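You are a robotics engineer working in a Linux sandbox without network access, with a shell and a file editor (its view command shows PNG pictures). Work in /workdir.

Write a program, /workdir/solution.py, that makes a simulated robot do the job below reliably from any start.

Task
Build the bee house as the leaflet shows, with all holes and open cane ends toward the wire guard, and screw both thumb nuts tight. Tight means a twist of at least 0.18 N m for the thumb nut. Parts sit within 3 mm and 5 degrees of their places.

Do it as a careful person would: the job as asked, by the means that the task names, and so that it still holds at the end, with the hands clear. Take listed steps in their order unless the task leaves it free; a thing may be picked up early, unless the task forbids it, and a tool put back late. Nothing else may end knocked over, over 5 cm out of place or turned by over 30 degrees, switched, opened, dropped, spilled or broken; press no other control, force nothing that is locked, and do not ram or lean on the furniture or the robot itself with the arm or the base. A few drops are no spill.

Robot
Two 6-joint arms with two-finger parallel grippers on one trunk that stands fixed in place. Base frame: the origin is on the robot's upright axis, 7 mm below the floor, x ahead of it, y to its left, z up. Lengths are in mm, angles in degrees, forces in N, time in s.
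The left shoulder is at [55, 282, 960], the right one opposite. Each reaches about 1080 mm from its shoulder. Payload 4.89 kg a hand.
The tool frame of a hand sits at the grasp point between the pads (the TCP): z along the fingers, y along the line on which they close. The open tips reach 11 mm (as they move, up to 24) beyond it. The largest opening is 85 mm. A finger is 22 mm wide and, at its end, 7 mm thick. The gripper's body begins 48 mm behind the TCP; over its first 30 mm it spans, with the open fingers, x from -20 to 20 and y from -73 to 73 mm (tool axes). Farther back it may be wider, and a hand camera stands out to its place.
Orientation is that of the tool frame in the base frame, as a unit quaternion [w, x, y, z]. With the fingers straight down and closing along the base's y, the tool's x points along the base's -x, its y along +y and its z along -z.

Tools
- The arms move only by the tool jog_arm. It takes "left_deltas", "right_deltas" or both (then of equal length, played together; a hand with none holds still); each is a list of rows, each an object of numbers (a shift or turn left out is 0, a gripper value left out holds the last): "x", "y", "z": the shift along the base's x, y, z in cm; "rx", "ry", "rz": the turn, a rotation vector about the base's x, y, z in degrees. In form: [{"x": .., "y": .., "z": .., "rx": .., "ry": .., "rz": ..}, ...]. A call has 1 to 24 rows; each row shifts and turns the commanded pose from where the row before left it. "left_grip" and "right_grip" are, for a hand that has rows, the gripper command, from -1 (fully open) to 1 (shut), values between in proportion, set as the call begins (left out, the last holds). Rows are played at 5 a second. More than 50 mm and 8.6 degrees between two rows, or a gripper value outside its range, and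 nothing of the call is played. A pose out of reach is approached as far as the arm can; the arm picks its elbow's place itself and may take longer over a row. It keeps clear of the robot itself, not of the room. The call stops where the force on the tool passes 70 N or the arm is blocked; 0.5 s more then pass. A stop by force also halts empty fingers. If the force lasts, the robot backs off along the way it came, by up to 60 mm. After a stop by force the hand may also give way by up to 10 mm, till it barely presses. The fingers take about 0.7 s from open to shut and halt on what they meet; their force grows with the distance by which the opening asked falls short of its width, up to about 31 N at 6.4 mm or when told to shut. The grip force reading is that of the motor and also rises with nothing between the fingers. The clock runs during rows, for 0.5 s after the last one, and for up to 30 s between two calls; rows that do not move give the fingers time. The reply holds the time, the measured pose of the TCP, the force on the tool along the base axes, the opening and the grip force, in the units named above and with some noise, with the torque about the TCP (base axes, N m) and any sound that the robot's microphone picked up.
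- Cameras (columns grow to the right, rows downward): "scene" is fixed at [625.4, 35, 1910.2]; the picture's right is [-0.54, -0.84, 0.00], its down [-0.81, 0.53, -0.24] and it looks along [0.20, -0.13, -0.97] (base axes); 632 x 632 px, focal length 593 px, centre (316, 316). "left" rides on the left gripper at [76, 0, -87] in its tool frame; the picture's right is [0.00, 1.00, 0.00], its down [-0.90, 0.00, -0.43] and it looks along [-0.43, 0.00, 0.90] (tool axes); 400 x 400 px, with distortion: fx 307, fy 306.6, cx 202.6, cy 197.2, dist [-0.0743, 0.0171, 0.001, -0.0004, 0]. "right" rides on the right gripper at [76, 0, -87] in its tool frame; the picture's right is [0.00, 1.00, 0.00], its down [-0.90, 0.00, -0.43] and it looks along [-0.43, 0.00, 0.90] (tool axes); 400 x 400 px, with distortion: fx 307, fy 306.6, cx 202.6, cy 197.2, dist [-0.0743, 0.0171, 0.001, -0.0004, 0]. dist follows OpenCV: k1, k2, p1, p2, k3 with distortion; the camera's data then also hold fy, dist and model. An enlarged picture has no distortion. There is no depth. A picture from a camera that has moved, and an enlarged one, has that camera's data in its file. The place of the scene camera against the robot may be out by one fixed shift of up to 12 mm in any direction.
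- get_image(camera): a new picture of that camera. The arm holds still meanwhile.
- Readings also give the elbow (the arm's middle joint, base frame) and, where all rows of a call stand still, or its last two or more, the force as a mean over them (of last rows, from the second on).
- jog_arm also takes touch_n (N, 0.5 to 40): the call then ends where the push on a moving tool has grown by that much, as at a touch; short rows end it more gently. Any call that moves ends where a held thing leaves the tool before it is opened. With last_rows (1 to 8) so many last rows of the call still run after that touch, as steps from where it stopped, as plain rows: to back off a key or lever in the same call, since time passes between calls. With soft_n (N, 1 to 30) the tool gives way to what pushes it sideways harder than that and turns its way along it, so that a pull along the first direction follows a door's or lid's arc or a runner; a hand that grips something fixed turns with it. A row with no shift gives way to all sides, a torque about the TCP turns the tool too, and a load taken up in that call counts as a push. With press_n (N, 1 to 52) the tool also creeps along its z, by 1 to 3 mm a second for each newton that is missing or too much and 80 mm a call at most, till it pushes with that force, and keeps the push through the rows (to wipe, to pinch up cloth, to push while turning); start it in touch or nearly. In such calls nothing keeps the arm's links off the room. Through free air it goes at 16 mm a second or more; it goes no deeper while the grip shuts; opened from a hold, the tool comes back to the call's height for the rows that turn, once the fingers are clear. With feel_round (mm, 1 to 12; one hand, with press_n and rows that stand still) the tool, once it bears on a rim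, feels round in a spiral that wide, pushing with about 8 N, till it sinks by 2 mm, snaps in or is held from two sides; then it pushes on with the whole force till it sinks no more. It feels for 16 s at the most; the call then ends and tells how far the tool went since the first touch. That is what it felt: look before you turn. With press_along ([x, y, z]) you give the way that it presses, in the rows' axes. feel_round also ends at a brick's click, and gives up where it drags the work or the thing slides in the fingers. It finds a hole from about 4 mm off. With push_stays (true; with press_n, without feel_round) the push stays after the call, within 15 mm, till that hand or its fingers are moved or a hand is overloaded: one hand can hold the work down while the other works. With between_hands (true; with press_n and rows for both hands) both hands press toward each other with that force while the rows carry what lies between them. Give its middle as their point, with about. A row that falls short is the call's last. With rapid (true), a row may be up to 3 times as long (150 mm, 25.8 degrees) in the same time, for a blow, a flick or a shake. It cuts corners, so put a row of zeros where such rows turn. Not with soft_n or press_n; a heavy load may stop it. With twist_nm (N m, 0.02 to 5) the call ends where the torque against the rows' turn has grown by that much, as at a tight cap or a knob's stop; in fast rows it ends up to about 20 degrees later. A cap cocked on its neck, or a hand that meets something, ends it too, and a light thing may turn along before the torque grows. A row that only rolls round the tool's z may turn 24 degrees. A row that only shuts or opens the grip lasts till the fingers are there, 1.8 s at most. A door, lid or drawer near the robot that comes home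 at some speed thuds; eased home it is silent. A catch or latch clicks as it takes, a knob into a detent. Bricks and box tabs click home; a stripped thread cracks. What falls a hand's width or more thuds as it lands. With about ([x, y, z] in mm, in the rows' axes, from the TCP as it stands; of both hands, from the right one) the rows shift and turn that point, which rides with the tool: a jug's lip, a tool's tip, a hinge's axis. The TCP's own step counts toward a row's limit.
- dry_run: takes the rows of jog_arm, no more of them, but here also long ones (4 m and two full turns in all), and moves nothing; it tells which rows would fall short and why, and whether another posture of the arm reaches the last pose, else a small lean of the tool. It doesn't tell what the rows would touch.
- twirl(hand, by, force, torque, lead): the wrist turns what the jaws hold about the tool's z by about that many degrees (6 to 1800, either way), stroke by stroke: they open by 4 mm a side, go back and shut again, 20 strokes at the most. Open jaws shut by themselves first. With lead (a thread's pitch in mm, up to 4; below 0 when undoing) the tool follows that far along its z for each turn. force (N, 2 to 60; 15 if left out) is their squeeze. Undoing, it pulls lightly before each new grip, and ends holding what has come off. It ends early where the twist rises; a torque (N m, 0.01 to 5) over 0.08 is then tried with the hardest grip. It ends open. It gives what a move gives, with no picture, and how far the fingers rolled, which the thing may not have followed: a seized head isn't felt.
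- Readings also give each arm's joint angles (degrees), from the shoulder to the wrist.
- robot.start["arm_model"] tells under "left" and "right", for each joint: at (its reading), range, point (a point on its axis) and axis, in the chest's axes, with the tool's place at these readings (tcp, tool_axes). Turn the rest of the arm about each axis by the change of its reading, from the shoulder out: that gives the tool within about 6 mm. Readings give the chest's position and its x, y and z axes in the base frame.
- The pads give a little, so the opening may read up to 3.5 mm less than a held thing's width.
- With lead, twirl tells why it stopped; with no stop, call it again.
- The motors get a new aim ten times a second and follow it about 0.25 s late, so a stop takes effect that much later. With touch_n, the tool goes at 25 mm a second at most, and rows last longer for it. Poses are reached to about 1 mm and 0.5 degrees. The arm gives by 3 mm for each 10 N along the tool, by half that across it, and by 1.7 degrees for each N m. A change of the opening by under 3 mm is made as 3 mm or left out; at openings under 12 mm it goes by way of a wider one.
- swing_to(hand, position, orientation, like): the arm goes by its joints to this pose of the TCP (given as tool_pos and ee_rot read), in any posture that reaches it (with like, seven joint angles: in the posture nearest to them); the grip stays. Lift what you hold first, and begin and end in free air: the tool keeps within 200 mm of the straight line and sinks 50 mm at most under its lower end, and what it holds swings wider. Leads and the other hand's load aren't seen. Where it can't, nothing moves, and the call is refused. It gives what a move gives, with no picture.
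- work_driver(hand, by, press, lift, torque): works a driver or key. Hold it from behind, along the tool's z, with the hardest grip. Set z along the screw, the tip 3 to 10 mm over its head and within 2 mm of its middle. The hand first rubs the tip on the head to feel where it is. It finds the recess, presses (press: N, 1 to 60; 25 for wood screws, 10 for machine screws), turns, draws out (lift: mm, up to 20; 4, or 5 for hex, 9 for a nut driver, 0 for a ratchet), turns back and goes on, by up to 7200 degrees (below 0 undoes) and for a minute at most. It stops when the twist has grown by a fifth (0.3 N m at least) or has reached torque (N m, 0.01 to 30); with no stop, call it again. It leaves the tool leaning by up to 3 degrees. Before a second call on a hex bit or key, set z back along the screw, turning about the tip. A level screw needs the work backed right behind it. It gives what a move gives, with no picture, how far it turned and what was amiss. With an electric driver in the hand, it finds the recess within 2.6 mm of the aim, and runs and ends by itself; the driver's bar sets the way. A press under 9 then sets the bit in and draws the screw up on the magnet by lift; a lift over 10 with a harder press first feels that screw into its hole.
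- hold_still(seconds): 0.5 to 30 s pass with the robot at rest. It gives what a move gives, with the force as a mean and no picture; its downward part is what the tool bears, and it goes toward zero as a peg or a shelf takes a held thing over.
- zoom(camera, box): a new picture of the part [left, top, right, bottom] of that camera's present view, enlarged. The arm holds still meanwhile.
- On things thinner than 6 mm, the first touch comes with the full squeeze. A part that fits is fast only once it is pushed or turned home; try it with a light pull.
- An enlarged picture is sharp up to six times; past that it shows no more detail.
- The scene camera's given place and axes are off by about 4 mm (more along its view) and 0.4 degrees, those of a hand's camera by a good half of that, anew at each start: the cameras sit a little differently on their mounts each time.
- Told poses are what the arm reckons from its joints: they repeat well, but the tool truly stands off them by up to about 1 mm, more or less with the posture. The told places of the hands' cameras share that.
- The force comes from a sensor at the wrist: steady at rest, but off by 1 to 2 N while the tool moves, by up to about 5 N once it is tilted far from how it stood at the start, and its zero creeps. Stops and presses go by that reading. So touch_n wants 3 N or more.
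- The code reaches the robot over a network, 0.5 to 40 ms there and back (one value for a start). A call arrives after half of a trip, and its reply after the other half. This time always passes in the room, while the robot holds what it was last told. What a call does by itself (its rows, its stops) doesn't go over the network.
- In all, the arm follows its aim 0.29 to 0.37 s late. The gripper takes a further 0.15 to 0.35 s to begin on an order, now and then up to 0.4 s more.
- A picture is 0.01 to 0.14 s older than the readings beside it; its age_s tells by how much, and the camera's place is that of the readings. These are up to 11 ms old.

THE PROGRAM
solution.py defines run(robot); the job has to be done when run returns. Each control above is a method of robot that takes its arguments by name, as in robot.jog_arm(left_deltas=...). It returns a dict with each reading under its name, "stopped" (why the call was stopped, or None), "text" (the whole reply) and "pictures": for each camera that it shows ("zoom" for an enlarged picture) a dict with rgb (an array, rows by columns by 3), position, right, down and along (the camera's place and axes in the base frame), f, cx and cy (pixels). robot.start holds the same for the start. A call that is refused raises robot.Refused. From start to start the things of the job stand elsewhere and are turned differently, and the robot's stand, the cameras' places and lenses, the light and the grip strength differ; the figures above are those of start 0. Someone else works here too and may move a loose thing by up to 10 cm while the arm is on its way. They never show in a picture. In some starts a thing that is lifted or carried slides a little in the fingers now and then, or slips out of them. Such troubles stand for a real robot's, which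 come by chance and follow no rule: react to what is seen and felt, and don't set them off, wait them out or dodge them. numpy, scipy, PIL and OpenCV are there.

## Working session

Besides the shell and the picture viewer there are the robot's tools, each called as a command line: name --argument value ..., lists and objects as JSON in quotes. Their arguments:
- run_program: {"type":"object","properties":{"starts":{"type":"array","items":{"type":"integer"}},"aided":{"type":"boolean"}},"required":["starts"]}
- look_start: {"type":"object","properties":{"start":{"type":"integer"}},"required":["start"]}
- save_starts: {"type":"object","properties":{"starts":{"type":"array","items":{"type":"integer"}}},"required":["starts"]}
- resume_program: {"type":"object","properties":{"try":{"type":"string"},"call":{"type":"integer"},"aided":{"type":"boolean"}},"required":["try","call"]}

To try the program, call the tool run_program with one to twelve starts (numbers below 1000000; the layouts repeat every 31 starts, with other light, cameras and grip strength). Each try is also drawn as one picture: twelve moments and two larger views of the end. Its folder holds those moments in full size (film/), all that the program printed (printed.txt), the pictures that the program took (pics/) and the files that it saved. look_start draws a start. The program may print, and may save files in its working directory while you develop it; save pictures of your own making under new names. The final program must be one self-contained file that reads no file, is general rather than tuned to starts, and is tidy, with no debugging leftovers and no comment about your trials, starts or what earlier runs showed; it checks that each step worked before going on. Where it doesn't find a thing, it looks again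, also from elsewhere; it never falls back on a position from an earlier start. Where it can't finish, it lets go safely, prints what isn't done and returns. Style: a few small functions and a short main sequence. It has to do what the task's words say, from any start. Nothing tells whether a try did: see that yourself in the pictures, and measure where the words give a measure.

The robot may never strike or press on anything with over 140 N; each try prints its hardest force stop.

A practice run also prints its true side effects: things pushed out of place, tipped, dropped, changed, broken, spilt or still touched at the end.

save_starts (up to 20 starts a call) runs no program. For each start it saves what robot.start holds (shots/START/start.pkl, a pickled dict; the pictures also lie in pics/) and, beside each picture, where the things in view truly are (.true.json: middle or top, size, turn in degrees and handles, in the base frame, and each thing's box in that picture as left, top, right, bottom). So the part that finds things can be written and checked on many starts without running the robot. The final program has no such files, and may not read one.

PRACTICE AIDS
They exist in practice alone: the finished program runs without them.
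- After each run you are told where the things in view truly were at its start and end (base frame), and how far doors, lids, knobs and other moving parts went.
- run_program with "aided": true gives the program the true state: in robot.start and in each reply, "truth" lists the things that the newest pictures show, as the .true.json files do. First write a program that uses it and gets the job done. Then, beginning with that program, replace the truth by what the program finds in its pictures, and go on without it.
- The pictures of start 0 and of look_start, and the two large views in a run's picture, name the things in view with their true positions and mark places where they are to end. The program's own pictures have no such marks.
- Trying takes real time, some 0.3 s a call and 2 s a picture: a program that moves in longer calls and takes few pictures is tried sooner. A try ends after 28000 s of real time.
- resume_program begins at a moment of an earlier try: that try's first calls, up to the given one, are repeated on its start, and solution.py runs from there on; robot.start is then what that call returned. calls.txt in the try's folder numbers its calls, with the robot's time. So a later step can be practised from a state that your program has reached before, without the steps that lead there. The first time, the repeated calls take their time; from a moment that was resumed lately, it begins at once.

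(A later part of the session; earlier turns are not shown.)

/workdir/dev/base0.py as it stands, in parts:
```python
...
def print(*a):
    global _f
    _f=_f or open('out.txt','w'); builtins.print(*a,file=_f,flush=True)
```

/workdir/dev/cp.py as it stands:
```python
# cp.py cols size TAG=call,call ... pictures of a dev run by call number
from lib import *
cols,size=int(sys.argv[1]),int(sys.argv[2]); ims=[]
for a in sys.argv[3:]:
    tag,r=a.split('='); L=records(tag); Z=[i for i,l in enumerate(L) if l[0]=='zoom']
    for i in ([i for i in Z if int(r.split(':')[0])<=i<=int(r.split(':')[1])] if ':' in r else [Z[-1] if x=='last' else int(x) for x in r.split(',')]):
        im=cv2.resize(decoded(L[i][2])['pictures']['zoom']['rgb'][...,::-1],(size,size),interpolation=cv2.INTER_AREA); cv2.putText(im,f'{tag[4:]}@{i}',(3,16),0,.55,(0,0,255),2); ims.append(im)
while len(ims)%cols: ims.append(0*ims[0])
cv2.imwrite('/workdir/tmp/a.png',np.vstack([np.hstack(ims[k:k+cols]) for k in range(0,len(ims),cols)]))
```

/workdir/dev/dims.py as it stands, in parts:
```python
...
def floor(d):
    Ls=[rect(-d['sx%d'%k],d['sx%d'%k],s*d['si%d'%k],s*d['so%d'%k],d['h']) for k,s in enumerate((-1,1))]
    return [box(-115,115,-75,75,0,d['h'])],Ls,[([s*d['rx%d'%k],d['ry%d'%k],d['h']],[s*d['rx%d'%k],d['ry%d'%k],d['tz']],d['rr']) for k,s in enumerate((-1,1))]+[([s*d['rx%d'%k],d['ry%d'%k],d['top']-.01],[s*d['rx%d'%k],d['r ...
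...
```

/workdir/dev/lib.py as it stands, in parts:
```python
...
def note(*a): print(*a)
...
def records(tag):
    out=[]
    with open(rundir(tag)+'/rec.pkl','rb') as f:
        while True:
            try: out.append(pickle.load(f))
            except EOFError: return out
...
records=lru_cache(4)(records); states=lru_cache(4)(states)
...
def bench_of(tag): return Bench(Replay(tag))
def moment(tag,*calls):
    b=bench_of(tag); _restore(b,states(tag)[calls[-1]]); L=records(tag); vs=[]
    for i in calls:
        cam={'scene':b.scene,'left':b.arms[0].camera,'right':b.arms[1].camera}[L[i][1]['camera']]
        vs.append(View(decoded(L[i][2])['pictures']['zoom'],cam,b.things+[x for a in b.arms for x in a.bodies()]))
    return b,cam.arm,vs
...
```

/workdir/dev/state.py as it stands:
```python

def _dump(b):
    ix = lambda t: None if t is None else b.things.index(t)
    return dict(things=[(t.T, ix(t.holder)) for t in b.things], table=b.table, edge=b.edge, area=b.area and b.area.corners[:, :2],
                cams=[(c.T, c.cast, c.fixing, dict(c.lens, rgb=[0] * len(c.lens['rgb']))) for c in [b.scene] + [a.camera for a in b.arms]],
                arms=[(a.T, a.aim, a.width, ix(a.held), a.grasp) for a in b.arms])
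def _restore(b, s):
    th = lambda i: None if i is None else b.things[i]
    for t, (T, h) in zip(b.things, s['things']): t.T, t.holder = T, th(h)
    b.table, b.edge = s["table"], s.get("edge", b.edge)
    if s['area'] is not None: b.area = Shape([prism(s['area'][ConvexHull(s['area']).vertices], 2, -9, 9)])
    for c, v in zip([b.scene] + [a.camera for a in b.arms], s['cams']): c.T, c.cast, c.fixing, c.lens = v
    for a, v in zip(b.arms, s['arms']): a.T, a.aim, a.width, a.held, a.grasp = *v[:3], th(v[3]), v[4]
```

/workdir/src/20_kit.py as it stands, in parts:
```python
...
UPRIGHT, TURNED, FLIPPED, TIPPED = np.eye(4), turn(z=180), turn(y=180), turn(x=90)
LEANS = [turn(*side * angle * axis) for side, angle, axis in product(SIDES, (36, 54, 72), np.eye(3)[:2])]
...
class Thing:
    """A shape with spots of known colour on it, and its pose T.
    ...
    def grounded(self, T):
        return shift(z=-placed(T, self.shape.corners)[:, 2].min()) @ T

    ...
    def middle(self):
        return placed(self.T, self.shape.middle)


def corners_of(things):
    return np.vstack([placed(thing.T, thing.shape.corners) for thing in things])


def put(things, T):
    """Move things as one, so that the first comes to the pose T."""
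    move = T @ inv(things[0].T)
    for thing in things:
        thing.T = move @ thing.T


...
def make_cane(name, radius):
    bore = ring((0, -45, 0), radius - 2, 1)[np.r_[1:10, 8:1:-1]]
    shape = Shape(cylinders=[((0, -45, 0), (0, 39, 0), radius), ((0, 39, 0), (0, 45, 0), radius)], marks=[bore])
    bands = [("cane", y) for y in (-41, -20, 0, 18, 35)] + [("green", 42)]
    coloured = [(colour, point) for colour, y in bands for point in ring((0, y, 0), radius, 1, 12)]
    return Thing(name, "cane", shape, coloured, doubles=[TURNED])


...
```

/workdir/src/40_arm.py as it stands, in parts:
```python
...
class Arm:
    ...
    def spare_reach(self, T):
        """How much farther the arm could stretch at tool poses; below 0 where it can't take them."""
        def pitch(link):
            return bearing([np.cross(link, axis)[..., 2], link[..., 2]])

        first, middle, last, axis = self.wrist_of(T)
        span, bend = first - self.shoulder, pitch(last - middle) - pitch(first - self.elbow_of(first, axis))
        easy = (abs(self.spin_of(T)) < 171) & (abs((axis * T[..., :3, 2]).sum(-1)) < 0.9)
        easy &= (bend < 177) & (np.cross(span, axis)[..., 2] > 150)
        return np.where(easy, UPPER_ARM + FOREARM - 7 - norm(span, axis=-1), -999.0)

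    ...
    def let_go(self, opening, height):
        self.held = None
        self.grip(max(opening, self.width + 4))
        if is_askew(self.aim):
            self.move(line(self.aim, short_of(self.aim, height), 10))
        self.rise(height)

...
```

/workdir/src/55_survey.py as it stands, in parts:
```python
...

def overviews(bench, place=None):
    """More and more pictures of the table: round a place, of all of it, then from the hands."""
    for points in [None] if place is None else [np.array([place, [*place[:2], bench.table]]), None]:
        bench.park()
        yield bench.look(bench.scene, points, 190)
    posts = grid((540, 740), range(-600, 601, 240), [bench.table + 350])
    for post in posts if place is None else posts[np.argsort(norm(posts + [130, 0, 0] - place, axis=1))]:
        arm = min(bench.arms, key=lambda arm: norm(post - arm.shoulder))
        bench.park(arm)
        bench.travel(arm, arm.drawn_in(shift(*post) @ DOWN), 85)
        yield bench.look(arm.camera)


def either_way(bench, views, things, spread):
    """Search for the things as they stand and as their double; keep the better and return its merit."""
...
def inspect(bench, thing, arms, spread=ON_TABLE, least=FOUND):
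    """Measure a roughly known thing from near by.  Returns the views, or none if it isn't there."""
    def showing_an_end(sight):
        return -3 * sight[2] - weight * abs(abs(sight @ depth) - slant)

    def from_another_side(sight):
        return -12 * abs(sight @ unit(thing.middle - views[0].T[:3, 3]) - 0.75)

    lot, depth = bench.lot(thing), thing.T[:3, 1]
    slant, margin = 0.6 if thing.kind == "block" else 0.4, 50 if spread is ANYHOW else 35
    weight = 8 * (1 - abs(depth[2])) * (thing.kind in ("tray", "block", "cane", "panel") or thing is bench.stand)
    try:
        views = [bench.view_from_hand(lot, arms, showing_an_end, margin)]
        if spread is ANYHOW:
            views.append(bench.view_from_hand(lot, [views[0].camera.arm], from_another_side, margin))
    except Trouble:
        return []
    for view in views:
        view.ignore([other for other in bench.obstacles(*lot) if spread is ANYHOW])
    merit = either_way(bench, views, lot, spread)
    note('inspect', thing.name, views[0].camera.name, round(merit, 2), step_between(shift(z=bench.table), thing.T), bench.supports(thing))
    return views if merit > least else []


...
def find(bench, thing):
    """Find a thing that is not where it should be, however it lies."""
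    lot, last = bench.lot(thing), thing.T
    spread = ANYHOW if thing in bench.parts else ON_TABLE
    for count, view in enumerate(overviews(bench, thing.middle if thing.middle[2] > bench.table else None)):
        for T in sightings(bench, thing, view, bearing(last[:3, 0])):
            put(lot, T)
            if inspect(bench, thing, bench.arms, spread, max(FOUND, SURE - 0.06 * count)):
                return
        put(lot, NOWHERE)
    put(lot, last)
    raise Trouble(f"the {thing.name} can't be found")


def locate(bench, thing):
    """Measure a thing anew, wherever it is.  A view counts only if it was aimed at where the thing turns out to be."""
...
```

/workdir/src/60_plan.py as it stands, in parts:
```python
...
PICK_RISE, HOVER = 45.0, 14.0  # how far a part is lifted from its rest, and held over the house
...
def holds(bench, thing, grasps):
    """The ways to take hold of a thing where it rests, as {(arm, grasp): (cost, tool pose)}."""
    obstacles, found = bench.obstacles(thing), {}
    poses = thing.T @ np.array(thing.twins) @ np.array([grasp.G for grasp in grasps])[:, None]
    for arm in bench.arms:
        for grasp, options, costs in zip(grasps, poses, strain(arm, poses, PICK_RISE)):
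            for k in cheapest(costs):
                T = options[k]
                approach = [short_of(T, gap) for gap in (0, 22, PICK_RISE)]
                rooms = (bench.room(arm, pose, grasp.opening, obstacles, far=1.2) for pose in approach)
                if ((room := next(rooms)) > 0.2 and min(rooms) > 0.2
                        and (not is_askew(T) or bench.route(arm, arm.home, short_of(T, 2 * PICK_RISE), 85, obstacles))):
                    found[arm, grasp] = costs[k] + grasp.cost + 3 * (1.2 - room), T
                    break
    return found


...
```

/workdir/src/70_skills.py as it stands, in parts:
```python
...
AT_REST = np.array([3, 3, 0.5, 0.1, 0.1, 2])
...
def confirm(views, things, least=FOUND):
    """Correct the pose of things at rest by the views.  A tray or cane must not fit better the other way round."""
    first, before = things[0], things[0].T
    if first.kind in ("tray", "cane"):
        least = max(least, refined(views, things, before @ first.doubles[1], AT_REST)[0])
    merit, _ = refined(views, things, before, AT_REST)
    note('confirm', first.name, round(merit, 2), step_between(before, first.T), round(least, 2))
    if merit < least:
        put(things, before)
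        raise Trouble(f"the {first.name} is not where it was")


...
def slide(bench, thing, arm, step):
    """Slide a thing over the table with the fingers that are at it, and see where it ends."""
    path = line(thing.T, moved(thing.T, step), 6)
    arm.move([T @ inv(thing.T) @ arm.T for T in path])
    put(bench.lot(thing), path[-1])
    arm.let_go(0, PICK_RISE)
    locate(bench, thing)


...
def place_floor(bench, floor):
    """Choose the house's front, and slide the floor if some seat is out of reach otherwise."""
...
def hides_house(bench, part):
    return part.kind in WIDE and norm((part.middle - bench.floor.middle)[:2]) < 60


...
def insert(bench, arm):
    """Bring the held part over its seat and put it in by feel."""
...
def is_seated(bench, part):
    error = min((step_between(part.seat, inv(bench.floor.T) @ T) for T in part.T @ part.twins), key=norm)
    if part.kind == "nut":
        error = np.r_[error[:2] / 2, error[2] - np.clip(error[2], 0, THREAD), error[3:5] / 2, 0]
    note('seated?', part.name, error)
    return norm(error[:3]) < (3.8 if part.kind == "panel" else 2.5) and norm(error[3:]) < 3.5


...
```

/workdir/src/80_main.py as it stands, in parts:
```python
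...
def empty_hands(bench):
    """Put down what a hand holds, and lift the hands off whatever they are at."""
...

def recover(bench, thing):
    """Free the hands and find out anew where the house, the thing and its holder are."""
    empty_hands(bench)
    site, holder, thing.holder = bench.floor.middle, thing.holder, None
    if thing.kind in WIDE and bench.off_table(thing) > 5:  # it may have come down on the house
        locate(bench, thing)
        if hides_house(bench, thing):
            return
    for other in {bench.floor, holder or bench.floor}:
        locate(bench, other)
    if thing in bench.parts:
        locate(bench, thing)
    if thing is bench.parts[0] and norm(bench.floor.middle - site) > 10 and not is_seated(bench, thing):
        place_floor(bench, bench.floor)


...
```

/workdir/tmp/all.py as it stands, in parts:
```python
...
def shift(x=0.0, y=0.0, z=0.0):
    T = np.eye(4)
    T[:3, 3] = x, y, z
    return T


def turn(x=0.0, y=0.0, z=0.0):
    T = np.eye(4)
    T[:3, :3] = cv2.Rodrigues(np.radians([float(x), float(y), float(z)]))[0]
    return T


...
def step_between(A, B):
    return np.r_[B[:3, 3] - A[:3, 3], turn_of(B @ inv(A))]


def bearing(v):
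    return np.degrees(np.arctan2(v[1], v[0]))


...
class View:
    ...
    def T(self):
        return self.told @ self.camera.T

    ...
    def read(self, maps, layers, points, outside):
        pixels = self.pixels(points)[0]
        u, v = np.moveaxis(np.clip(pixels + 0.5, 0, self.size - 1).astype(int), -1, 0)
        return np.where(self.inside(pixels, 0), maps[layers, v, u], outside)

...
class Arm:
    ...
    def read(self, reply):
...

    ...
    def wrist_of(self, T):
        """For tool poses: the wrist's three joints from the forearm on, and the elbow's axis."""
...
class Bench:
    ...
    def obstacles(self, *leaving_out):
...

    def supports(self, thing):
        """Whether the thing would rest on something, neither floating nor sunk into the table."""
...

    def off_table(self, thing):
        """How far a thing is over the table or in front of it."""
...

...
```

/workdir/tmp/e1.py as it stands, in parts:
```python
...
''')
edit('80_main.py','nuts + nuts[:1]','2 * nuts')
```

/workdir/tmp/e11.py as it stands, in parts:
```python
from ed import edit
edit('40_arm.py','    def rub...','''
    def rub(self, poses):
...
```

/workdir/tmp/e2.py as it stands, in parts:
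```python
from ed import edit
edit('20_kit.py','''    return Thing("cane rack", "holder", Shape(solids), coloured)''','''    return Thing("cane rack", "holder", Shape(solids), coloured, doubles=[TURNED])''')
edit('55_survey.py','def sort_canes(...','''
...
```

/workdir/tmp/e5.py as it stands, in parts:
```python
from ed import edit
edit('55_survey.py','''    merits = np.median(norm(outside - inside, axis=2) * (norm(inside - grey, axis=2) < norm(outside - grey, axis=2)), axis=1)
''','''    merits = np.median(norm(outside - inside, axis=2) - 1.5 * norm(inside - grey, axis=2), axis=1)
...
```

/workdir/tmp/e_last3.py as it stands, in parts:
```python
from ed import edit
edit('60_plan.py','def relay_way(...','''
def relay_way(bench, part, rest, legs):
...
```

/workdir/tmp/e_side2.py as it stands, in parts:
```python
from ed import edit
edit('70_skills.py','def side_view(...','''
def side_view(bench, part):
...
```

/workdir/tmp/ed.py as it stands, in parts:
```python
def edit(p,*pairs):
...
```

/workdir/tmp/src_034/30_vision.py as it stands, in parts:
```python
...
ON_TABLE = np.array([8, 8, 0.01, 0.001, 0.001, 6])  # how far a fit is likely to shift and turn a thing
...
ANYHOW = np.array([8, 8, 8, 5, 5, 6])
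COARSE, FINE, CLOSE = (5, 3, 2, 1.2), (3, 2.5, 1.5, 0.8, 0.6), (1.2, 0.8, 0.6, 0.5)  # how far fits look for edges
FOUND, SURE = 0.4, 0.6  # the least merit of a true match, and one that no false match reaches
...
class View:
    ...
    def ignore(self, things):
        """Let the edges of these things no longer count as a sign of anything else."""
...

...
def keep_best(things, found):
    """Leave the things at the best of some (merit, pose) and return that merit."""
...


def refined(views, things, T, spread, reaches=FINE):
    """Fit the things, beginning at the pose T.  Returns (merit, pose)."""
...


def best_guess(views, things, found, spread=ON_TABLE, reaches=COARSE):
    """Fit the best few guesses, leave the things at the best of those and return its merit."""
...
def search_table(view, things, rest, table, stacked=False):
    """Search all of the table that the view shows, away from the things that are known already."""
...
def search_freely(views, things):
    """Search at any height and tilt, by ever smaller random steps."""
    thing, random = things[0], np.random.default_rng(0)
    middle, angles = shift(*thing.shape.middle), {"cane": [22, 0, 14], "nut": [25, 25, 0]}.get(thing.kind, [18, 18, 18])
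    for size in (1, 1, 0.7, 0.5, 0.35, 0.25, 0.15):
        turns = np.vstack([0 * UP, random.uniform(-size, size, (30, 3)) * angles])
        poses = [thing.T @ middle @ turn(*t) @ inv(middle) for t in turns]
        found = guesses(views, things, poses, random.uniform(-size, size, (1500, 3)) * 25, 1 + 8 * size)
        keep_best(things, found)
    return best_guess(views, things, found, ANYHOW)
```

View /workdir/tmp/a.png

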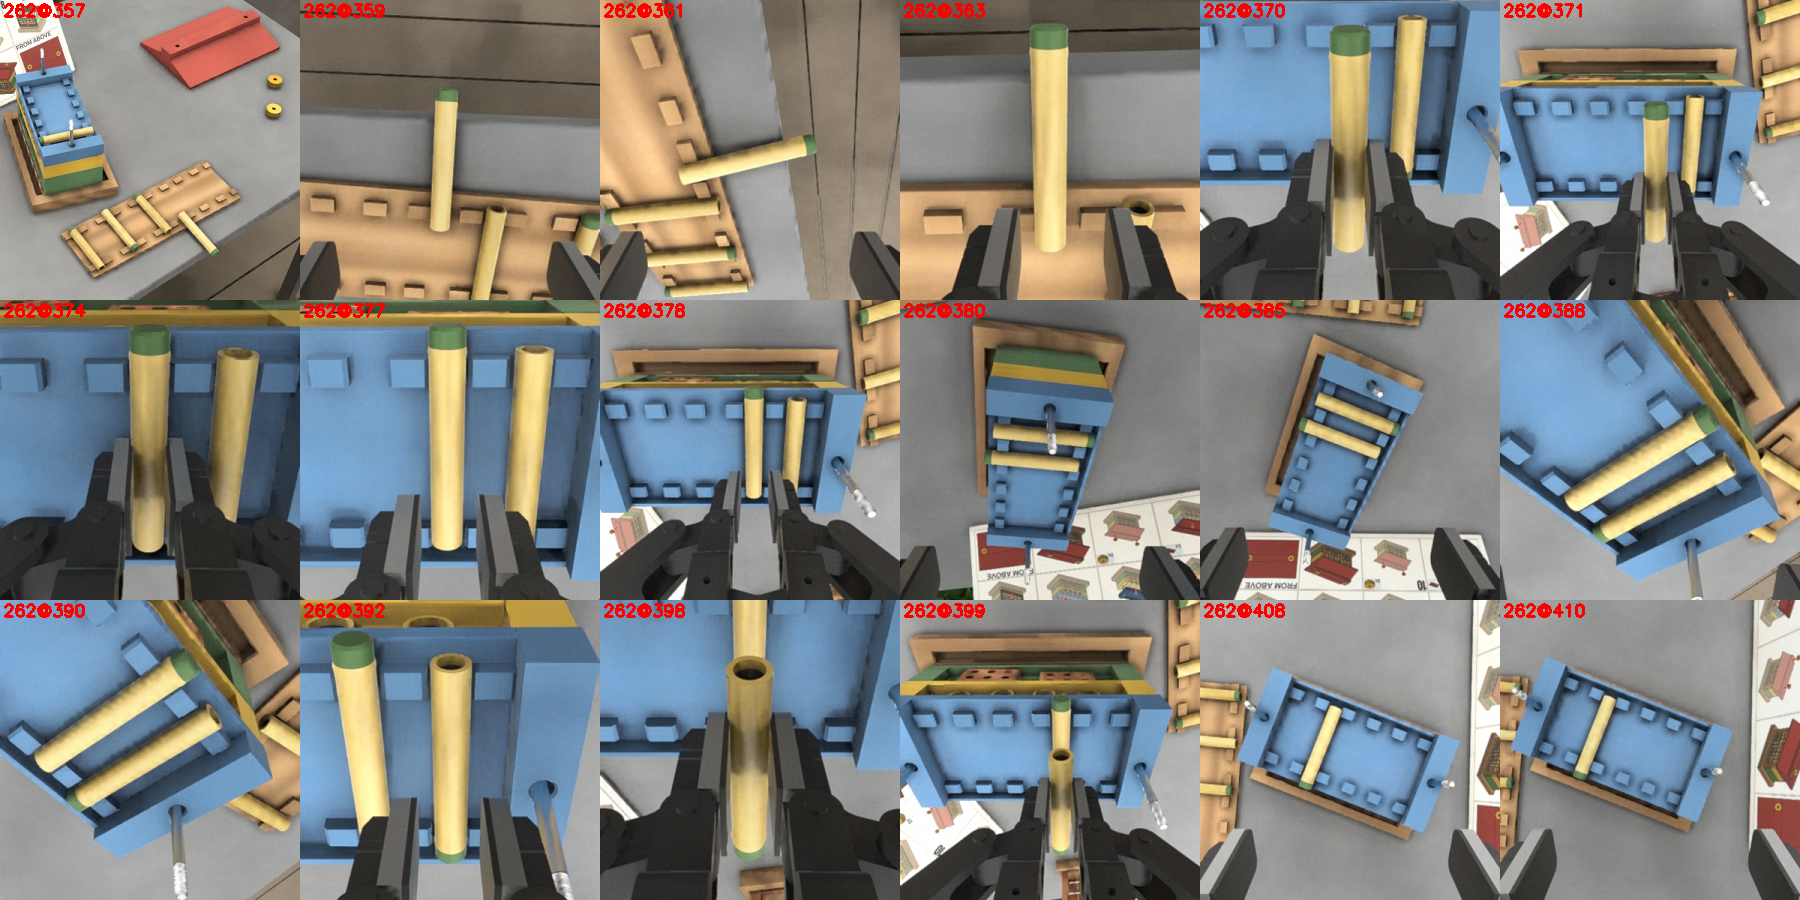

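```bash
cd /workdir; show(){ echo == $1; awk -v c=$2 '{n=substr($1,2)+0} n>=c' runs/041_start$1/out.txt | grep -v "gripped\|settled" | cut -c1-150 | head -$3; }; show 260 509 24; show 265 502 8; show 272 76 14; show 248 88 7; cd dev; python cp.py 6 300 041:248=88:98 041:253=143:152 041:254=329:338 041:260=509:530 041:265=502:511 041:272=76:95
```

```text
== 260
[509 1344s] TROUBLE wire guard TEST DROP 14 @509 [837.44 102.22 940.41]
[516 1363s] either [0.83]
[516 1363s] inspect floor right 0.83 [ 847.72   41.41    0.7    -0.04   -0.12 -171.37] True
[519 1372s] FIND wire guard scene 0.08 [785 -49   0   0   0  15] 0.24 [819 130   5  90   7   7] 0.09 [726 -13  12   0  -1 -99] 0.05 [ 831  -18   33   
[524 1414s] either [0. 0. 0. 0.]
[524 1414s] inspect wire guard left 0.0 [853.01 104.88 -64.04  -0.27   1.69   8.97] False
[528 1436s] either [0. 0. 0. 0.]
[528 1436s] inspect wire guard left 0.0 [832.13 105.54   1.17  96.73  -2.18  16.29] False
[531 1454s] FIND wire guard scene 0.44 [ 499 -123    0    0    0  -85] 0.15 [477 293   5  72 -66 -66] 0.37 [ 693 -140   39    1    1   95] 0.40 [715 3
[535 1495s] either [0. 0. 0. 0.]
[535 1495s] inspect wire guard right 0.0 [ 537.56 -115.01  -25.49   30.46    0.72  -69.99] False
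[540 1515s] either [0.   0.   0.   0.01]
[540 1515s] inspect wire guard left 0.01 [ 710.16  353.17    5.62    2.78 -121.4  -126.2 ] True
[545 1546s] either [0. 0. 0. 0.]
[545 1546s] inspect wire guard right 0.0 [ 718.2  -111.66  -20.8   -17.63   -9.51   92.97] False
[549 1571s] FIND wire guard left 0.20 [ 731   10    0    0    0 -101] 0.18 [754 -57   4  66 -75 -75] 0.32 [ 848  101   -7    7   -2 -173] 0.13 [739 -2
[556 1620s] either [0. 0. 0. 0.]
[556 1620s] inspect wire guard right 0.0 [727.09 -55.12 -40.75  22.19 -20.05 -83.4 ] False
[563 1655s] either [0.   0.26 0.   0.  ]
[563 1655s] inspect wire guard left 0.26 [ 834.95   95.6   130.72 -153.22  -11.54    1.81] True
[567 1679s] either [0.43 0.   0.49 0.28]
[567 1679s] inspect wire guard left 0.49 [ 834.26  119.68    4.69   -1.08   15.07 -170.57] True
[567 1679s] seated? wire guard [  1.57 -21.39  -7.9  -10.17   0.07   0.17]
[567 1679s] TROUBLE wire guard the wire guard is out of reach [835.69 110.11 790.54]
== 265
[502 1204s] TROUBLE back panel TEST DROP 62 @502 [ 880.91  122.02 1015.5 ]
[506 1215s] either [0.38]
[506 1215s] inspect floor left 0.38 [ 897.87  139.61   -0.1     0.19   -0.79 -174.73] True
[509 1222s] FIND floor scene 0.27 [ 870  137    0    0    0 -174]
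[512 1233s] either [0.38]
[512 1233s] inspect floor left 0.38 [ 897.26  142.8     0.     -0.      0.   -174.85] True
[515 1241s] FIND floor scene 0.21 [464 535   0   0   0  99]
[517 1276s] either [0.1]
== 272
[76 234s] TROUBLE green tray TEST DROP 12 @76 [ 893.69 -327.49  961.86]
[81 245s] FIND green tray scene 0.25 [1019 -407    0    0    0   -8] 0.43 [ 925 -382   27    3    4   -8]
[90 273s] FIND green tray scene 0.31 [1283 -813    0    0    0  -97] 0.48 [ 936 -370   60    2    2   -6]
[95 288s] either [0.   0.   0.04 0.04]
[95 288s] inspect green tray right 0.04 [ 937.41 -369.92   58.15   -2.96   -7.5   174.64] True
[98 298s] FIND green tray right 0.39 [1018 -389    0    0    0   18] 0.64 [ 984 -395   23    0    0   20]
[102 310s] either [0.81 0.63 0.63 0.81]
[102 310s] inspect green tray right 0.81 [ 983.73 -393.75   24.01   -0.19   -0.02   20.15] True
[104 328s] either [0.]
[104 328s] inspect floor right 0.0 [ 892.97 -334.17   -0.38   -0.01    0.02   -6.52] True
[107 336s] FIND floor scene 0.00 [   0    0 -734    0    0    0]
[108 336s] FIND floor scene 0.19 [ 400 -796    0    0    0  -96]
[111 344s] FIND floor right 0.06 [ 657 -518    0    0    0  -49]
[113 349s] FIND floor right 0.00 [   0    0 -734    0    0    0]
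== 248
[88 253s] TROUBLE green tray TEST DROP 153 @88 [886.81 -41.08 968.42]
[93 265s] FIND green tray scene 0.00 [   0    0 -740    0    0    0] 0.06 [ 906 -120   20   -3   -2  -75] 0.16 [ 878 -124   68  -32   27  -73] 0.09 [ 
[98 286s] either [0.83 0.4  0.41 0.83]
[98 286s] inspect green tray right 0.83 [ 878.75 -124.61   74.17  -72.64   64.02  -64.01] True
[98 286s] seated? green tray [-53.18  -2.09  50.35 -89.51  12.66 -12.64]
[98 286s] Traceback (most recent call last):
```

View /workdir/tmp/a.png

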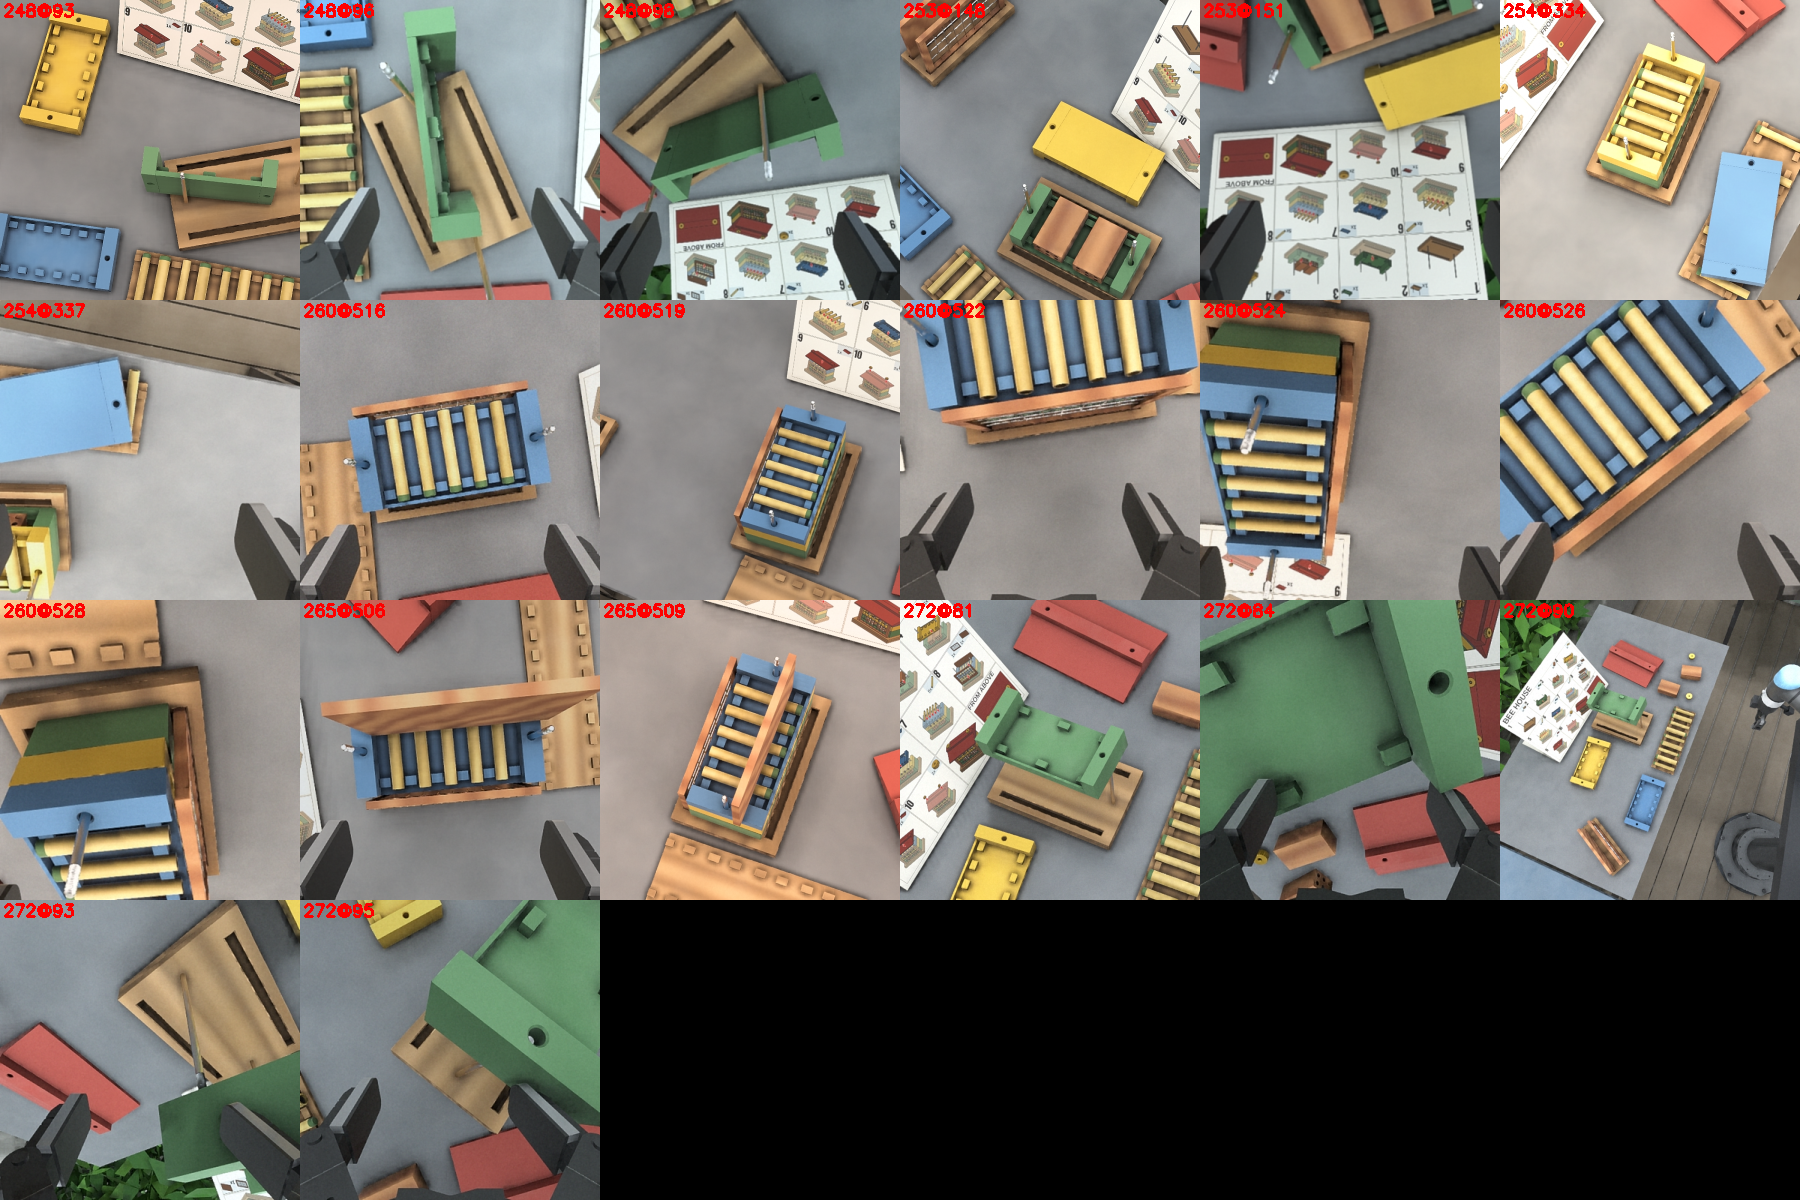

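```bash
cd /workdir; show(){ echo == $1; awk -v c=$2 '{n=substr($1,2)+0} n>=c' runs/041_start$1/out.txt | grep -v "gripped\|settled\|either\|lowered" | cut -c1-130 | head -$3; }; show 267 553 26; for s in 249 250 251 265 267; do grep -h "drag\|direct.*\(guard\|panel\)\|relay.*\(guard\|panel\)\|TROUBLE.*\(guard\|panel\)" runs/041_start$s/out.txt | cut -c1-100 | sed "s/^/$s /"; done; cd dev; python cp.py 7 250 041:267=560:615; python - <<'E'
from lib import *
for tag in ['041:269','041:250','041:251','041:267','041:249','041:265']:
    L=records(tag); b=bench_of(tag); out=[]
    for i,(n,k,p) in enumerate(L):
        if n=='jog_arm':
            for a in b.arms:
                a.read(p)
                if abs(a.T[2,1])>0.8 and a.name+'_deltas' in k:
                    f,m,l,ax=a.wrist_of(a.T); out.append((round(min(norm(x[:2]) for x in (f,m,l))),i,a.name,f.round(),m.round(),l.round(),p[a.name+'_joint angles']))
    print(tag,min(out,key=lambda o:o[0]) if out else None)
E
```

```text
== 267
[553 1426s] TROUBLE back panel TEST DROP 135 @553 [ 839.52 -142.19 1012.27]
[558 1438s] inspect floor right 0.75 [ 839.25 -240.58    0.84   -0.08    0.03 -108.34] True
[561 1446s] FIND back panel scene 0.38 [ 919  695    0    0    0 -157] 0.61 [917 702   5   6 124 124] 0.33 [ 642 -169   -2   -4   
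[566 1474s] inspect back panel left 0.0 [ 883.43  673.5    22.15  -31.8  -117.76 -111.6 ] False
[570 1489s] inspect back panel left 0.0 [ 904.5   671.02   25.03  -17.74 -125.02 -125.33] False
[574 1503s] inspect back panel left 0.0 [ 904.18  652.68  -22.8   -22.18  -28.15 -144.72] False
[577 1516s] FIND back panel scene 0.38 [ 619 -169    0    0    0  -76] 0.75 [916 702   5   8 124 124] 0.39 [ 631 -189    9   -1   
[582 1545s] inspect back panel left 0.0 [906.68 670.61  19.66   6.4  124.47 121.97] False
[586 1560s] inspect back panel left 0.0 [907.03 782.13   9.19  86.35 -16.35   4.37] False
[592 1582s] inspect back panel right 0.0 [ 614.2  -128.82  -26.37   38.24   36.88  -68.5 ] False
[594 1594s] FIND back panel right 0.39 [ 623 -135    0    0    0   96] 0.69 [693 -52   5  73 -64 -64] 0.51 [ 685 -140   -8   -3   
[598 1613s] inspect back panel right 0.0 [702.24 -53.32 -17.47  64.67 -58.2  -66.55] False
[602 1628s] inspect back panel right 0.0 [700.85 -50.3  -19.14  60.1  -52.69 -69.99] False
[606 1644s] inspect back panel right 0.0 [ 705.76 -119.46  -45.07   33.07   10.59  -76.22] False
[609 1656s] FIND back panel right 0.58 [615 -92   0   0   0 -84] 0.34 [595 -64   4  66  74  74] 0.58 [ 597 -117   34    0    4  -8
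[613 1672s] inspect back panel right 0.0 [616.61 -98.44 -50.53   7.97   2.85 -82.12] False
[617 1689s] inspect back panel right 0.0 [609.72 -66.16  12.43  39.1   44.11 -75.75] False
[621 1705s] inspect back panel right 0.0 [593.37 -65.55   6.61  80.43  86.87  71.21] False
[624 1718s] FIND back panel right 0.41 [ 620 -174    0    0    0  -72] 0.41 [ 611 -157    5   90    6    6] 0.35 [ 682 -163   -2  
[628 1736s] inspect back panel right 0.0 [ 656.95 -127.43   29.06   89.71   22.65  -32.59] False
[632 1754s] inspect back panel right 0.0 [ 623.31 -137.37  -54.16   27.96   24.09  -72.67] False
[636 1770s] inspect back panel right 0.0 [ 704.15 -123.51  -56.13   15.02   -9.29  -82.61] False
[641 1790s] FIND back panel left 0.56 [685 -54   0   0   0 -81] 0.80 [693 -52   4  73 -64 -64] 0.60 [688 -53  -1   0  -1  97] 0.80
[647 1814s] inspect back panel right 0.0 [702.67 -49.91 -13.59  68.71 -56.92 -69.59] False
[651 1830s] inspect back panel right 0.0 [699.55 -43.29 -23.09  62.31 -54.86 -68.87] False
[655 1847s] inspect back panel right 0.0 [687.83 -77.74 -82.31   7.11  -8.21  95.94] False
249 [444 1095s] direct wire guard right 1.8 [ -5.48   0.   119.24   0.   -24.     0.  ]
249 [454 1119s] TROUBLE wire guard TEST DROP 115 @454 [ 838.9  -127.55 1005.27]
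249 [466 1163s] direct wire guard right 0.6 [ -2.8    0.   118.63   0.   -12.     0.  ]
249 [490 1233s] direct back panel left 2.5 [ -7.92   0.   118.67   0.   -36.     0.  ]
249 [501 1261s] TROUBLE back panel TEST DROP 159 @501 [860.12  14.94 945.61]
249 [516 1310s] direct back panel right 1.3 [ -2.8    0.   118.63   0.   -12.     0.  ]
250 [88 278s] drag green tray left [-30. 270.   0.   0.   0.   0.] 2.4083501215117127
250 [435 1076s] direct wire guard left 3.3 [ -7.92   0.   118.67   0.   -36.     0.  ]
250 [444 1099s] TROUBLE wire guard TEST DROP 125 @444 [ 814.08  -54.52 1002.17]
250 [473 1261s] drag wire guard right [ 66.09  -6.25  -0.     0.    -0.   152.6 ] 0.9090909090909091
250 [497 1342s] direct wire guard right 3.1 [ 30.48   0.   119.24   0.    24.     0.  ]
250 [526 1426s] relay back panel ['left', 'right'] 2.9 [ 740.     90.    734.09   -0.     -0.   -164.  ]
250 [541 1463s] direct back panel right 2.7 [  5.48  -0.   119.24  37.42  -0.   176.07]
251 [399 917s] direct wire guard left 0.5 [  2.8   -0.   118.63  18.82  -0.   179.01]
251 [408 938s] TROUBLE wire guard TEST DROP 146 @408 [838.54 322.4  940.5 ]
251 [435 1099s] direct wire guard left 0.6 [  0.    -0.   116.88   0.     0.   180.  ]
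251 [461 1169s] direct back panel left 0.6 [  2.8   -0.   118.63  18.82  -0.   179.01]
251 [471 1193s] TROUBLE back panel TEST DROP 105 @471 [ 869.7   142.26 1000.97]
251 [483 1232s] direct back panel left 1.2 [  5.48  -0.   119.24  37.42  -0.   176.07]
265 [441 1045s] direct wire guard left 0.5 [  2.8   -0.   118.63  18.82  -0.   179.01]
265 [450 1066s] TROUBLE wire guard TEST DROP 86 @450 [863.56 266.39 954.15]
265 [462 1105s] direct wire guard left 1.0 [  0.    -0.   116.88   0.     0.   180.  ]
265 [493 1182s] direct back panel left 0.9 [  2.8   -0.   118.63  18.82  -0.   179.01]
265 [502 1204s] TROUBLE back panel TEST DROP 62 @502 [ 880.91  122.02 1015.5 ]
265 [568 1496s] TROUBLE back panel the floor can't be found [ 880.91  122.02 1015.5 ]
267 [402 939s] direct wire guard right 8.7 [ 60.02  -0.   116.95  73.21  -0.   164.44]
267 [414 965s] TROUBLE wire guard TEST DROP 153 @414 [831.02 -88.21 946.04]
267 [429 1038s] drag wire guard right [-116.76  203.67   -0.      0.     -0.     32.19] 0.83333333333333
267 [441 1076s] direct wire guard right 0.9 [ -2.8    0.   118.63 -18.82   0.   179.01]
267 [469 1160s] relay back panel ['left', 'right'] 1.3 [740.     0.   737.53   0.     0.   166.  ]
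267 [483 1195s] direct back panel right 0.8 [  0.    -0.   116.88   0.     0.   180.  ]
267 [488 1209s] TROUBLE back panel the back panel is not where it was [740.41  -0.21 803.54]
267 [503 1266s] drag back panel left [-70.22 -22.34  -0.    -0.    -0.   -84.96] 0.7692307692307693
267 [506 1276s] TROUBLE back panel the back panel is not where it was [754.74  62.17 748.32]
267 [528 1350s] drag back panel left [-102.08   12.53   -0.     -0.      0.    -84.67] 0.909090909090909
267 [541 1388s] direct back panel right 1.3 [  2.8    0.   118.63   0.    12.     0.  ]
267 [553 1426s] TROUBLE back panel TEST DROP 135 @553 [ 839.52 -142.19 1012.27]
267 [734 2165s] relay back panel ['left', 'right'] 5.4 [740.     0.   737.53   0.     0.   -14.  ]
267 [734 2165s] TROUBLE back panel there is no clear way for the left arm [870.8  665.95 760.07]
267 [969 3132s] TROUBLE back panel the back panel can't be found [870.8  665.95 760.07]
041:269 (202, 462, 'right', array([304.,   8., 856.]), array([188.,  75., 856.]), array([213., 119., 942.]), [60.3, 52.9, 0.0, 103.9, 216.4, 144.7, -64.5])
041:250 (338, 499, 'right', array([409.,  83., 690.]), array([299., 159., 690.]), array([299., 158., 790.]), [55.2, 80.3, 0.0, 70.2, 241.1, 143.1, 89.3])
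041:251 None
041:267 (323, 443, 'right', array([406.,  43., 694.]), array([299., 123., 694.]), array([303., 129., 794.]), [53.2, 77.7, 0.0, 77.7, 241.1, 143.5, 91.0])
041:249 None
041:265 None
```

View /workdir/tmp/a.png

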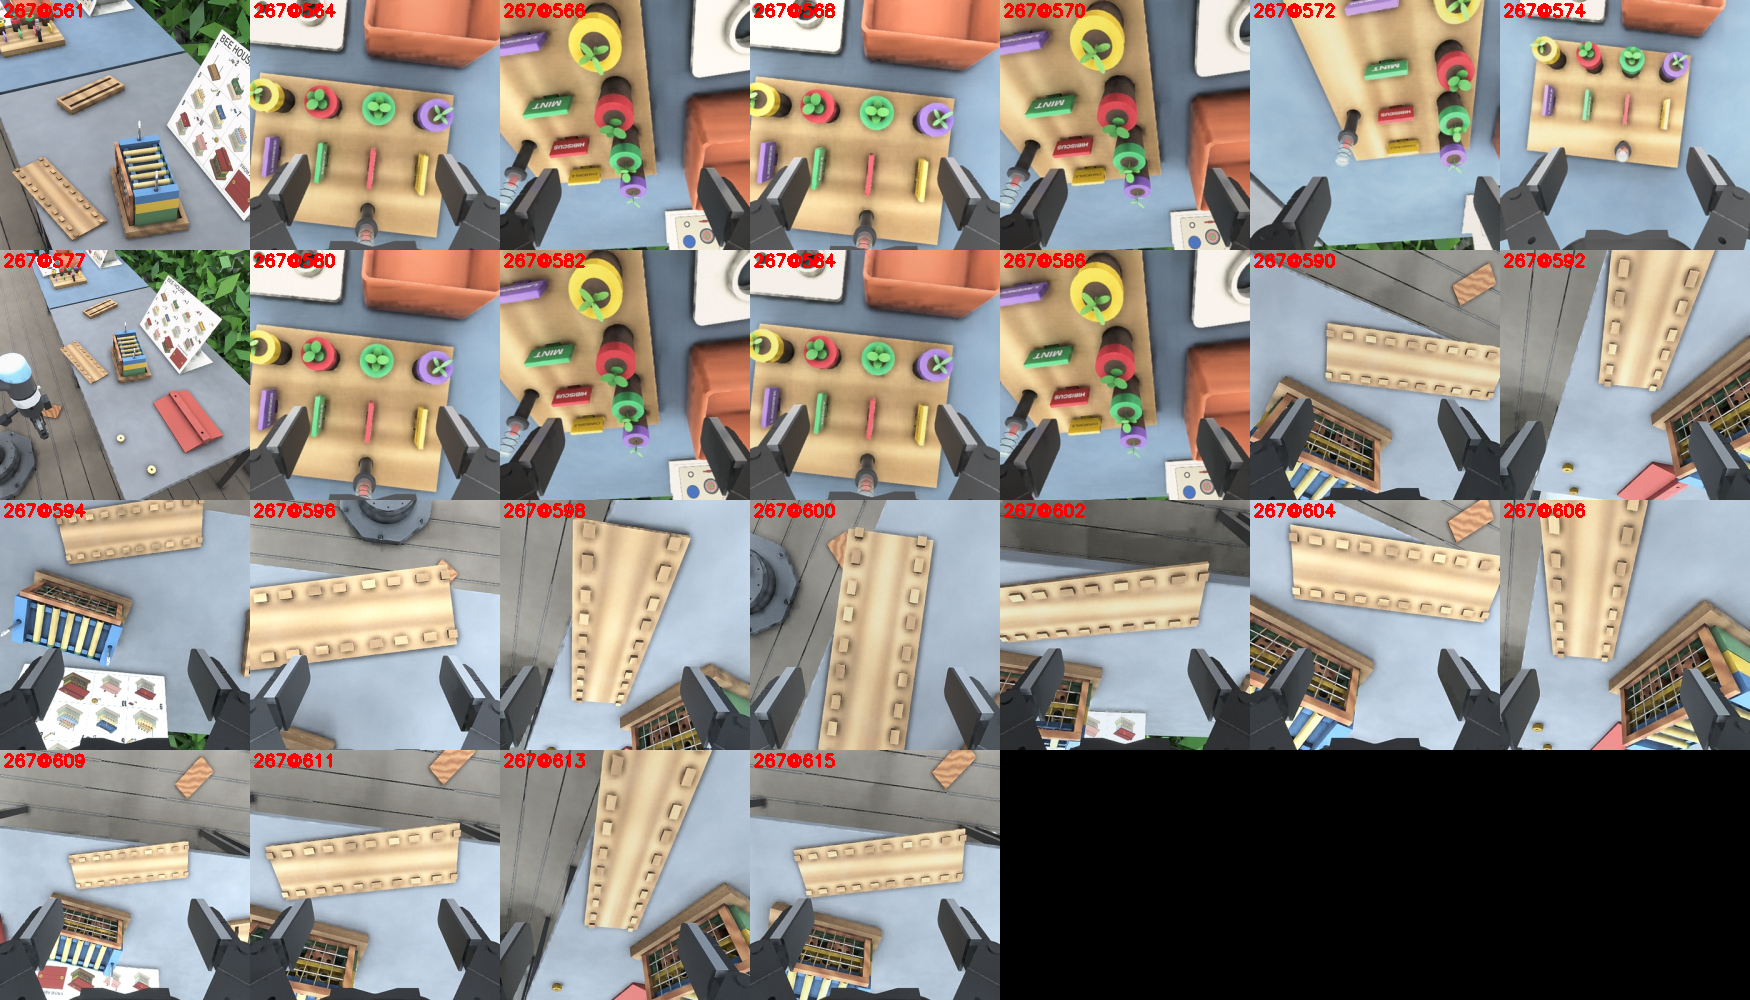

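```bash
cd /workdir/tmp; cp -r ../src src_041; python - <<'E'
from ed import edit
edit('20_kit.py', '''    return Thing(name, "cane", shape, coloured, doubles=[TURNED])''', '''    return Thing(name, "cane", shape, coloured, doubles=[TURNED, shift(y=-6) @ TURNED])''')
edit('30_vision.py', '''    thing, random = things[0], np.random.default_rng(0)''', '''    thing, start, random = things[0], things[0].T, np.random.default_rng(0)''',
'''    return best_guess(views, things, found, ANYHOW)''', '''    merit = best_guess(views, things, found, ANYHOW)
    return keep_best(things, [(merit, thing.T), refined(views, things, start, ANYHOW, COARSE)])''')
edit('40_arm.py', '''        easy &= (bend < 177) & (np.cross(span, axis)[..., 2] > 150)
''', '''        easy &= (bend < 177) & (np.cross(span, axis)[..., 2] > 150) & (norm(middle[..., :2], axis=-1) > 225)
''')
edit('55_survey.py', '''
def overviews(''', '''
LARGE = ("tray", "panel", "roof")


def overviews(''',
'''if spread is ANYHOW])''', '''if spread is ANYHOW or other.name == thing.name])''',
'def sightings(...', '''
def sightings(bench, thing, view, last):
    """The poses in which the view may show the thing, the likeliest first."""
    def search(rests, stacked):
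        return [(search_table(view, lot, facing @ rest, bench.table, stacked) - 0.05 * stacked, thing.T)
                for rest in rests]

    lot, facing = bench.lot(thing), turn(z=bearing(last[:3, 0]))
    view.ignore(bench.obstacles(*lot))
    found = search(thing.rests, False)
    if thing in bench.parts:
        found += search(thing.rests, True)
        found += [refined([view], lot, T, ON_TABLE, COARSE) for T in (last, bench.floor.T @ thing.seat)]
    if thing.kind in LARGE and max(merit for merit, _ in found) < FOUND:
        found += search([thing.grounded(lean @ thing.rests[-1]) for lean in LEANS], True)
    note('FIND', thing.name, view.camera.name, *[f"{m:.2f} {step_between(shift(z=bench.table), T).round().astype(int)}" for m, T in sorted(found, key=lambda g: -g[0])[:4]])
    return [T for merit, T in sorted(found, key=lambda guess: -guess[0])[:3] if merit > FOUND / 2]
''',
'''    lot, last = bench.lot(thing), thing.T
''', '''    while corners_of([thing])[:, 2].min() > bench.table and not bench.supports(thing):  # it has fallen
        put(bench.lot(thing), shift(z=-2) @ thing.T)
    lot, last = bench.lot(thing), thing.T
''', '''view, bearing(last[:3, 0])):''', '''view, last):''')
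edit('60_plan.py', '''np.array([grasp.G for grasp in grasps])[:, None]''', '''np.reshape([grasp.G for grasp in grasps], (-1, 1, 4, 4))''')
edit('70_skills.py', '''        least = max(least, refined(views, things, before @ first.doubles[1], AT_REST)[0])''', '''        least = max(least, *(refined(views, things, T, AT_REST)[0] for T in before @ first.doubles[1:]))''')
edit('80_main.py', 'def recover(...', '''
def recover(bench, thing):
    """Free the hands and find out anew where the house, the thing's holder and the thing are."""
    empty_hands(bench)
    site, doubted, thing.holder = bench.floor.middle, [bench.floor, thing.holder or bench.floor, thing], None
    if thing.kind in LARGE and bench.off_table(thing) > 20:  # it may have come down on the house
        doubted.reverse()
    for other in dict.fromkeys(doubted):
        if other is thing or not hides_house(bench, thing):
            locate(bench, other)
    if thing is bench.parts[0] and norm(bench.floor.middle - site) > 10 and not is_seated(bench, thing):
        place_floor(bench, bench.floor)
''', '''            arm.let_go(0, PICK_RISE)''', '''            with suppress(Trouble):  # at the end of its reach, the arm may not get all the way
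                arm.let_go(0, PICK_RISE)''')
E
cd ..; cat > tmp/t.py <<'E'
import sys; sys.path.insert(0,"/workdir/dev")
from lib import *
def cur(b): return next(p for p in b.parts if p.holder is not b.floor)
for tag,i,j in (('041:260',516,519),('041:265',506,509),('041:272',81,81),('041:262',354,357)):
    b,_,vs=moment(tag,i); t=cur(b); T0=t.T; F=[x.T for x in b.things]
    b,_,vs=moment(tag,j)
    for x,T in zip(b.things,F): x.T=T
    while corners_of([t])[:,2].min()>b.table and not b.supports(t): t.T=shift(z=-2)@t.T
    print(tag,step_between(shift(z=b.table),t.T)); r=sightings(b,t,vs[0],t.T)
    if tag in('041:260','041:262'):
        b,_,vs=moment(tag,*((522,524) if tag=='041:260' else (359,361))); t.T=r[0]
        for v in vs: v.ignore(b.obstacles(t))
        print(either_way(b,vs,[t],ANYHOW),step_between(shift(z=b.table),t.T)); is_seated(b,t)
b,_,vs=moment('041:262',388); t=cur(b)
for v in vs: v.ignore([o for o in b.obstacles(t) if o.name==t.name])
print(either_way(b,vs,[t],ON_TABLE)); is_seated(b,t)
b,_,vs=moment('041:262',363); t=cur(b)
try: confirm(vs,[t])
except Trouble as e: print(e)
E
python tmp/t.py | cut -c1-220
```

```text
041:260 [ 837.44  102.01   25.7    -0.02   -0.32 -171.51]
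FIND wire guard scene 0.51 [ 837   98   13    0    0 -171] 0.24 [819 130   5  90   7   7] 0.11 [729   8   0   0   0 -97] 0.10 [ 818  102   -3    0    1 -170]
either [0.58 0.59 0.55 0.59]
0.5906727894987652 [ 835.58   99.67   13.11   -0.41    0.46 -171.18]
seated? wire guard [ 3.27 -1.4   0.49 -0.41 -0.21  0.19]
041:265 [ 881.17  121.37  125.61    0.38   -1.05 -176.84]
FIND back panel scene 0.78 [ 886  118  120   -3    0 -175] 0.24 [ 883  120  126    0   -1 -177] 0.15 [1012  141    0    0    0 -174] 0.13 [ 899   81   45   15 -123 -127]
041:272 [ 893.6  -327.45  177.7     0.07    0.23   -9.32]
FIND green tray scene 0.44 [ 925 -382   27    3    4   -8] 0.21 [ 894 -326  178    0    0   -9] 0.18 [ 931 -420    0    0    0  -10] 0.05 [ 895 -335   24    0    0   -6]
041:262 [ 730.64 -208.28   19.53   -0.22    0.31  -71.14]
FIND thin cane scene 0.77 [ 599 -216    7    0    0   83] 0.74 [ 598 -212   14   -4   -4   86] 0.01 [ 730 -201   20    0    0  -59] 0.00 [ 853 -127  112    0    0  -21]
either [0.   0.69 0.69 0.   0.68 0.54 0.   0.55 0.  ]
0.6884117647058824 [ 606.32 -214.21    9.3     9.48   -1.51  -92.39]
seated? thin cane [-201.31 -169.33 -101.26    8.88    0.38  -70.99]
either [0.68 0.53 0.53 0.44 0.51 0.42 0.68 0.43 0.68]
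0.6834975369458127
seated? thin cane [  1.26 -20.84   0.76   0.     0.   179.7 ]
confirm thin cane 0.66 [ 0.65 -0.04 -0.05  0.    0.01 -0.2 ] 0.86
the thin cane is not where it was
```

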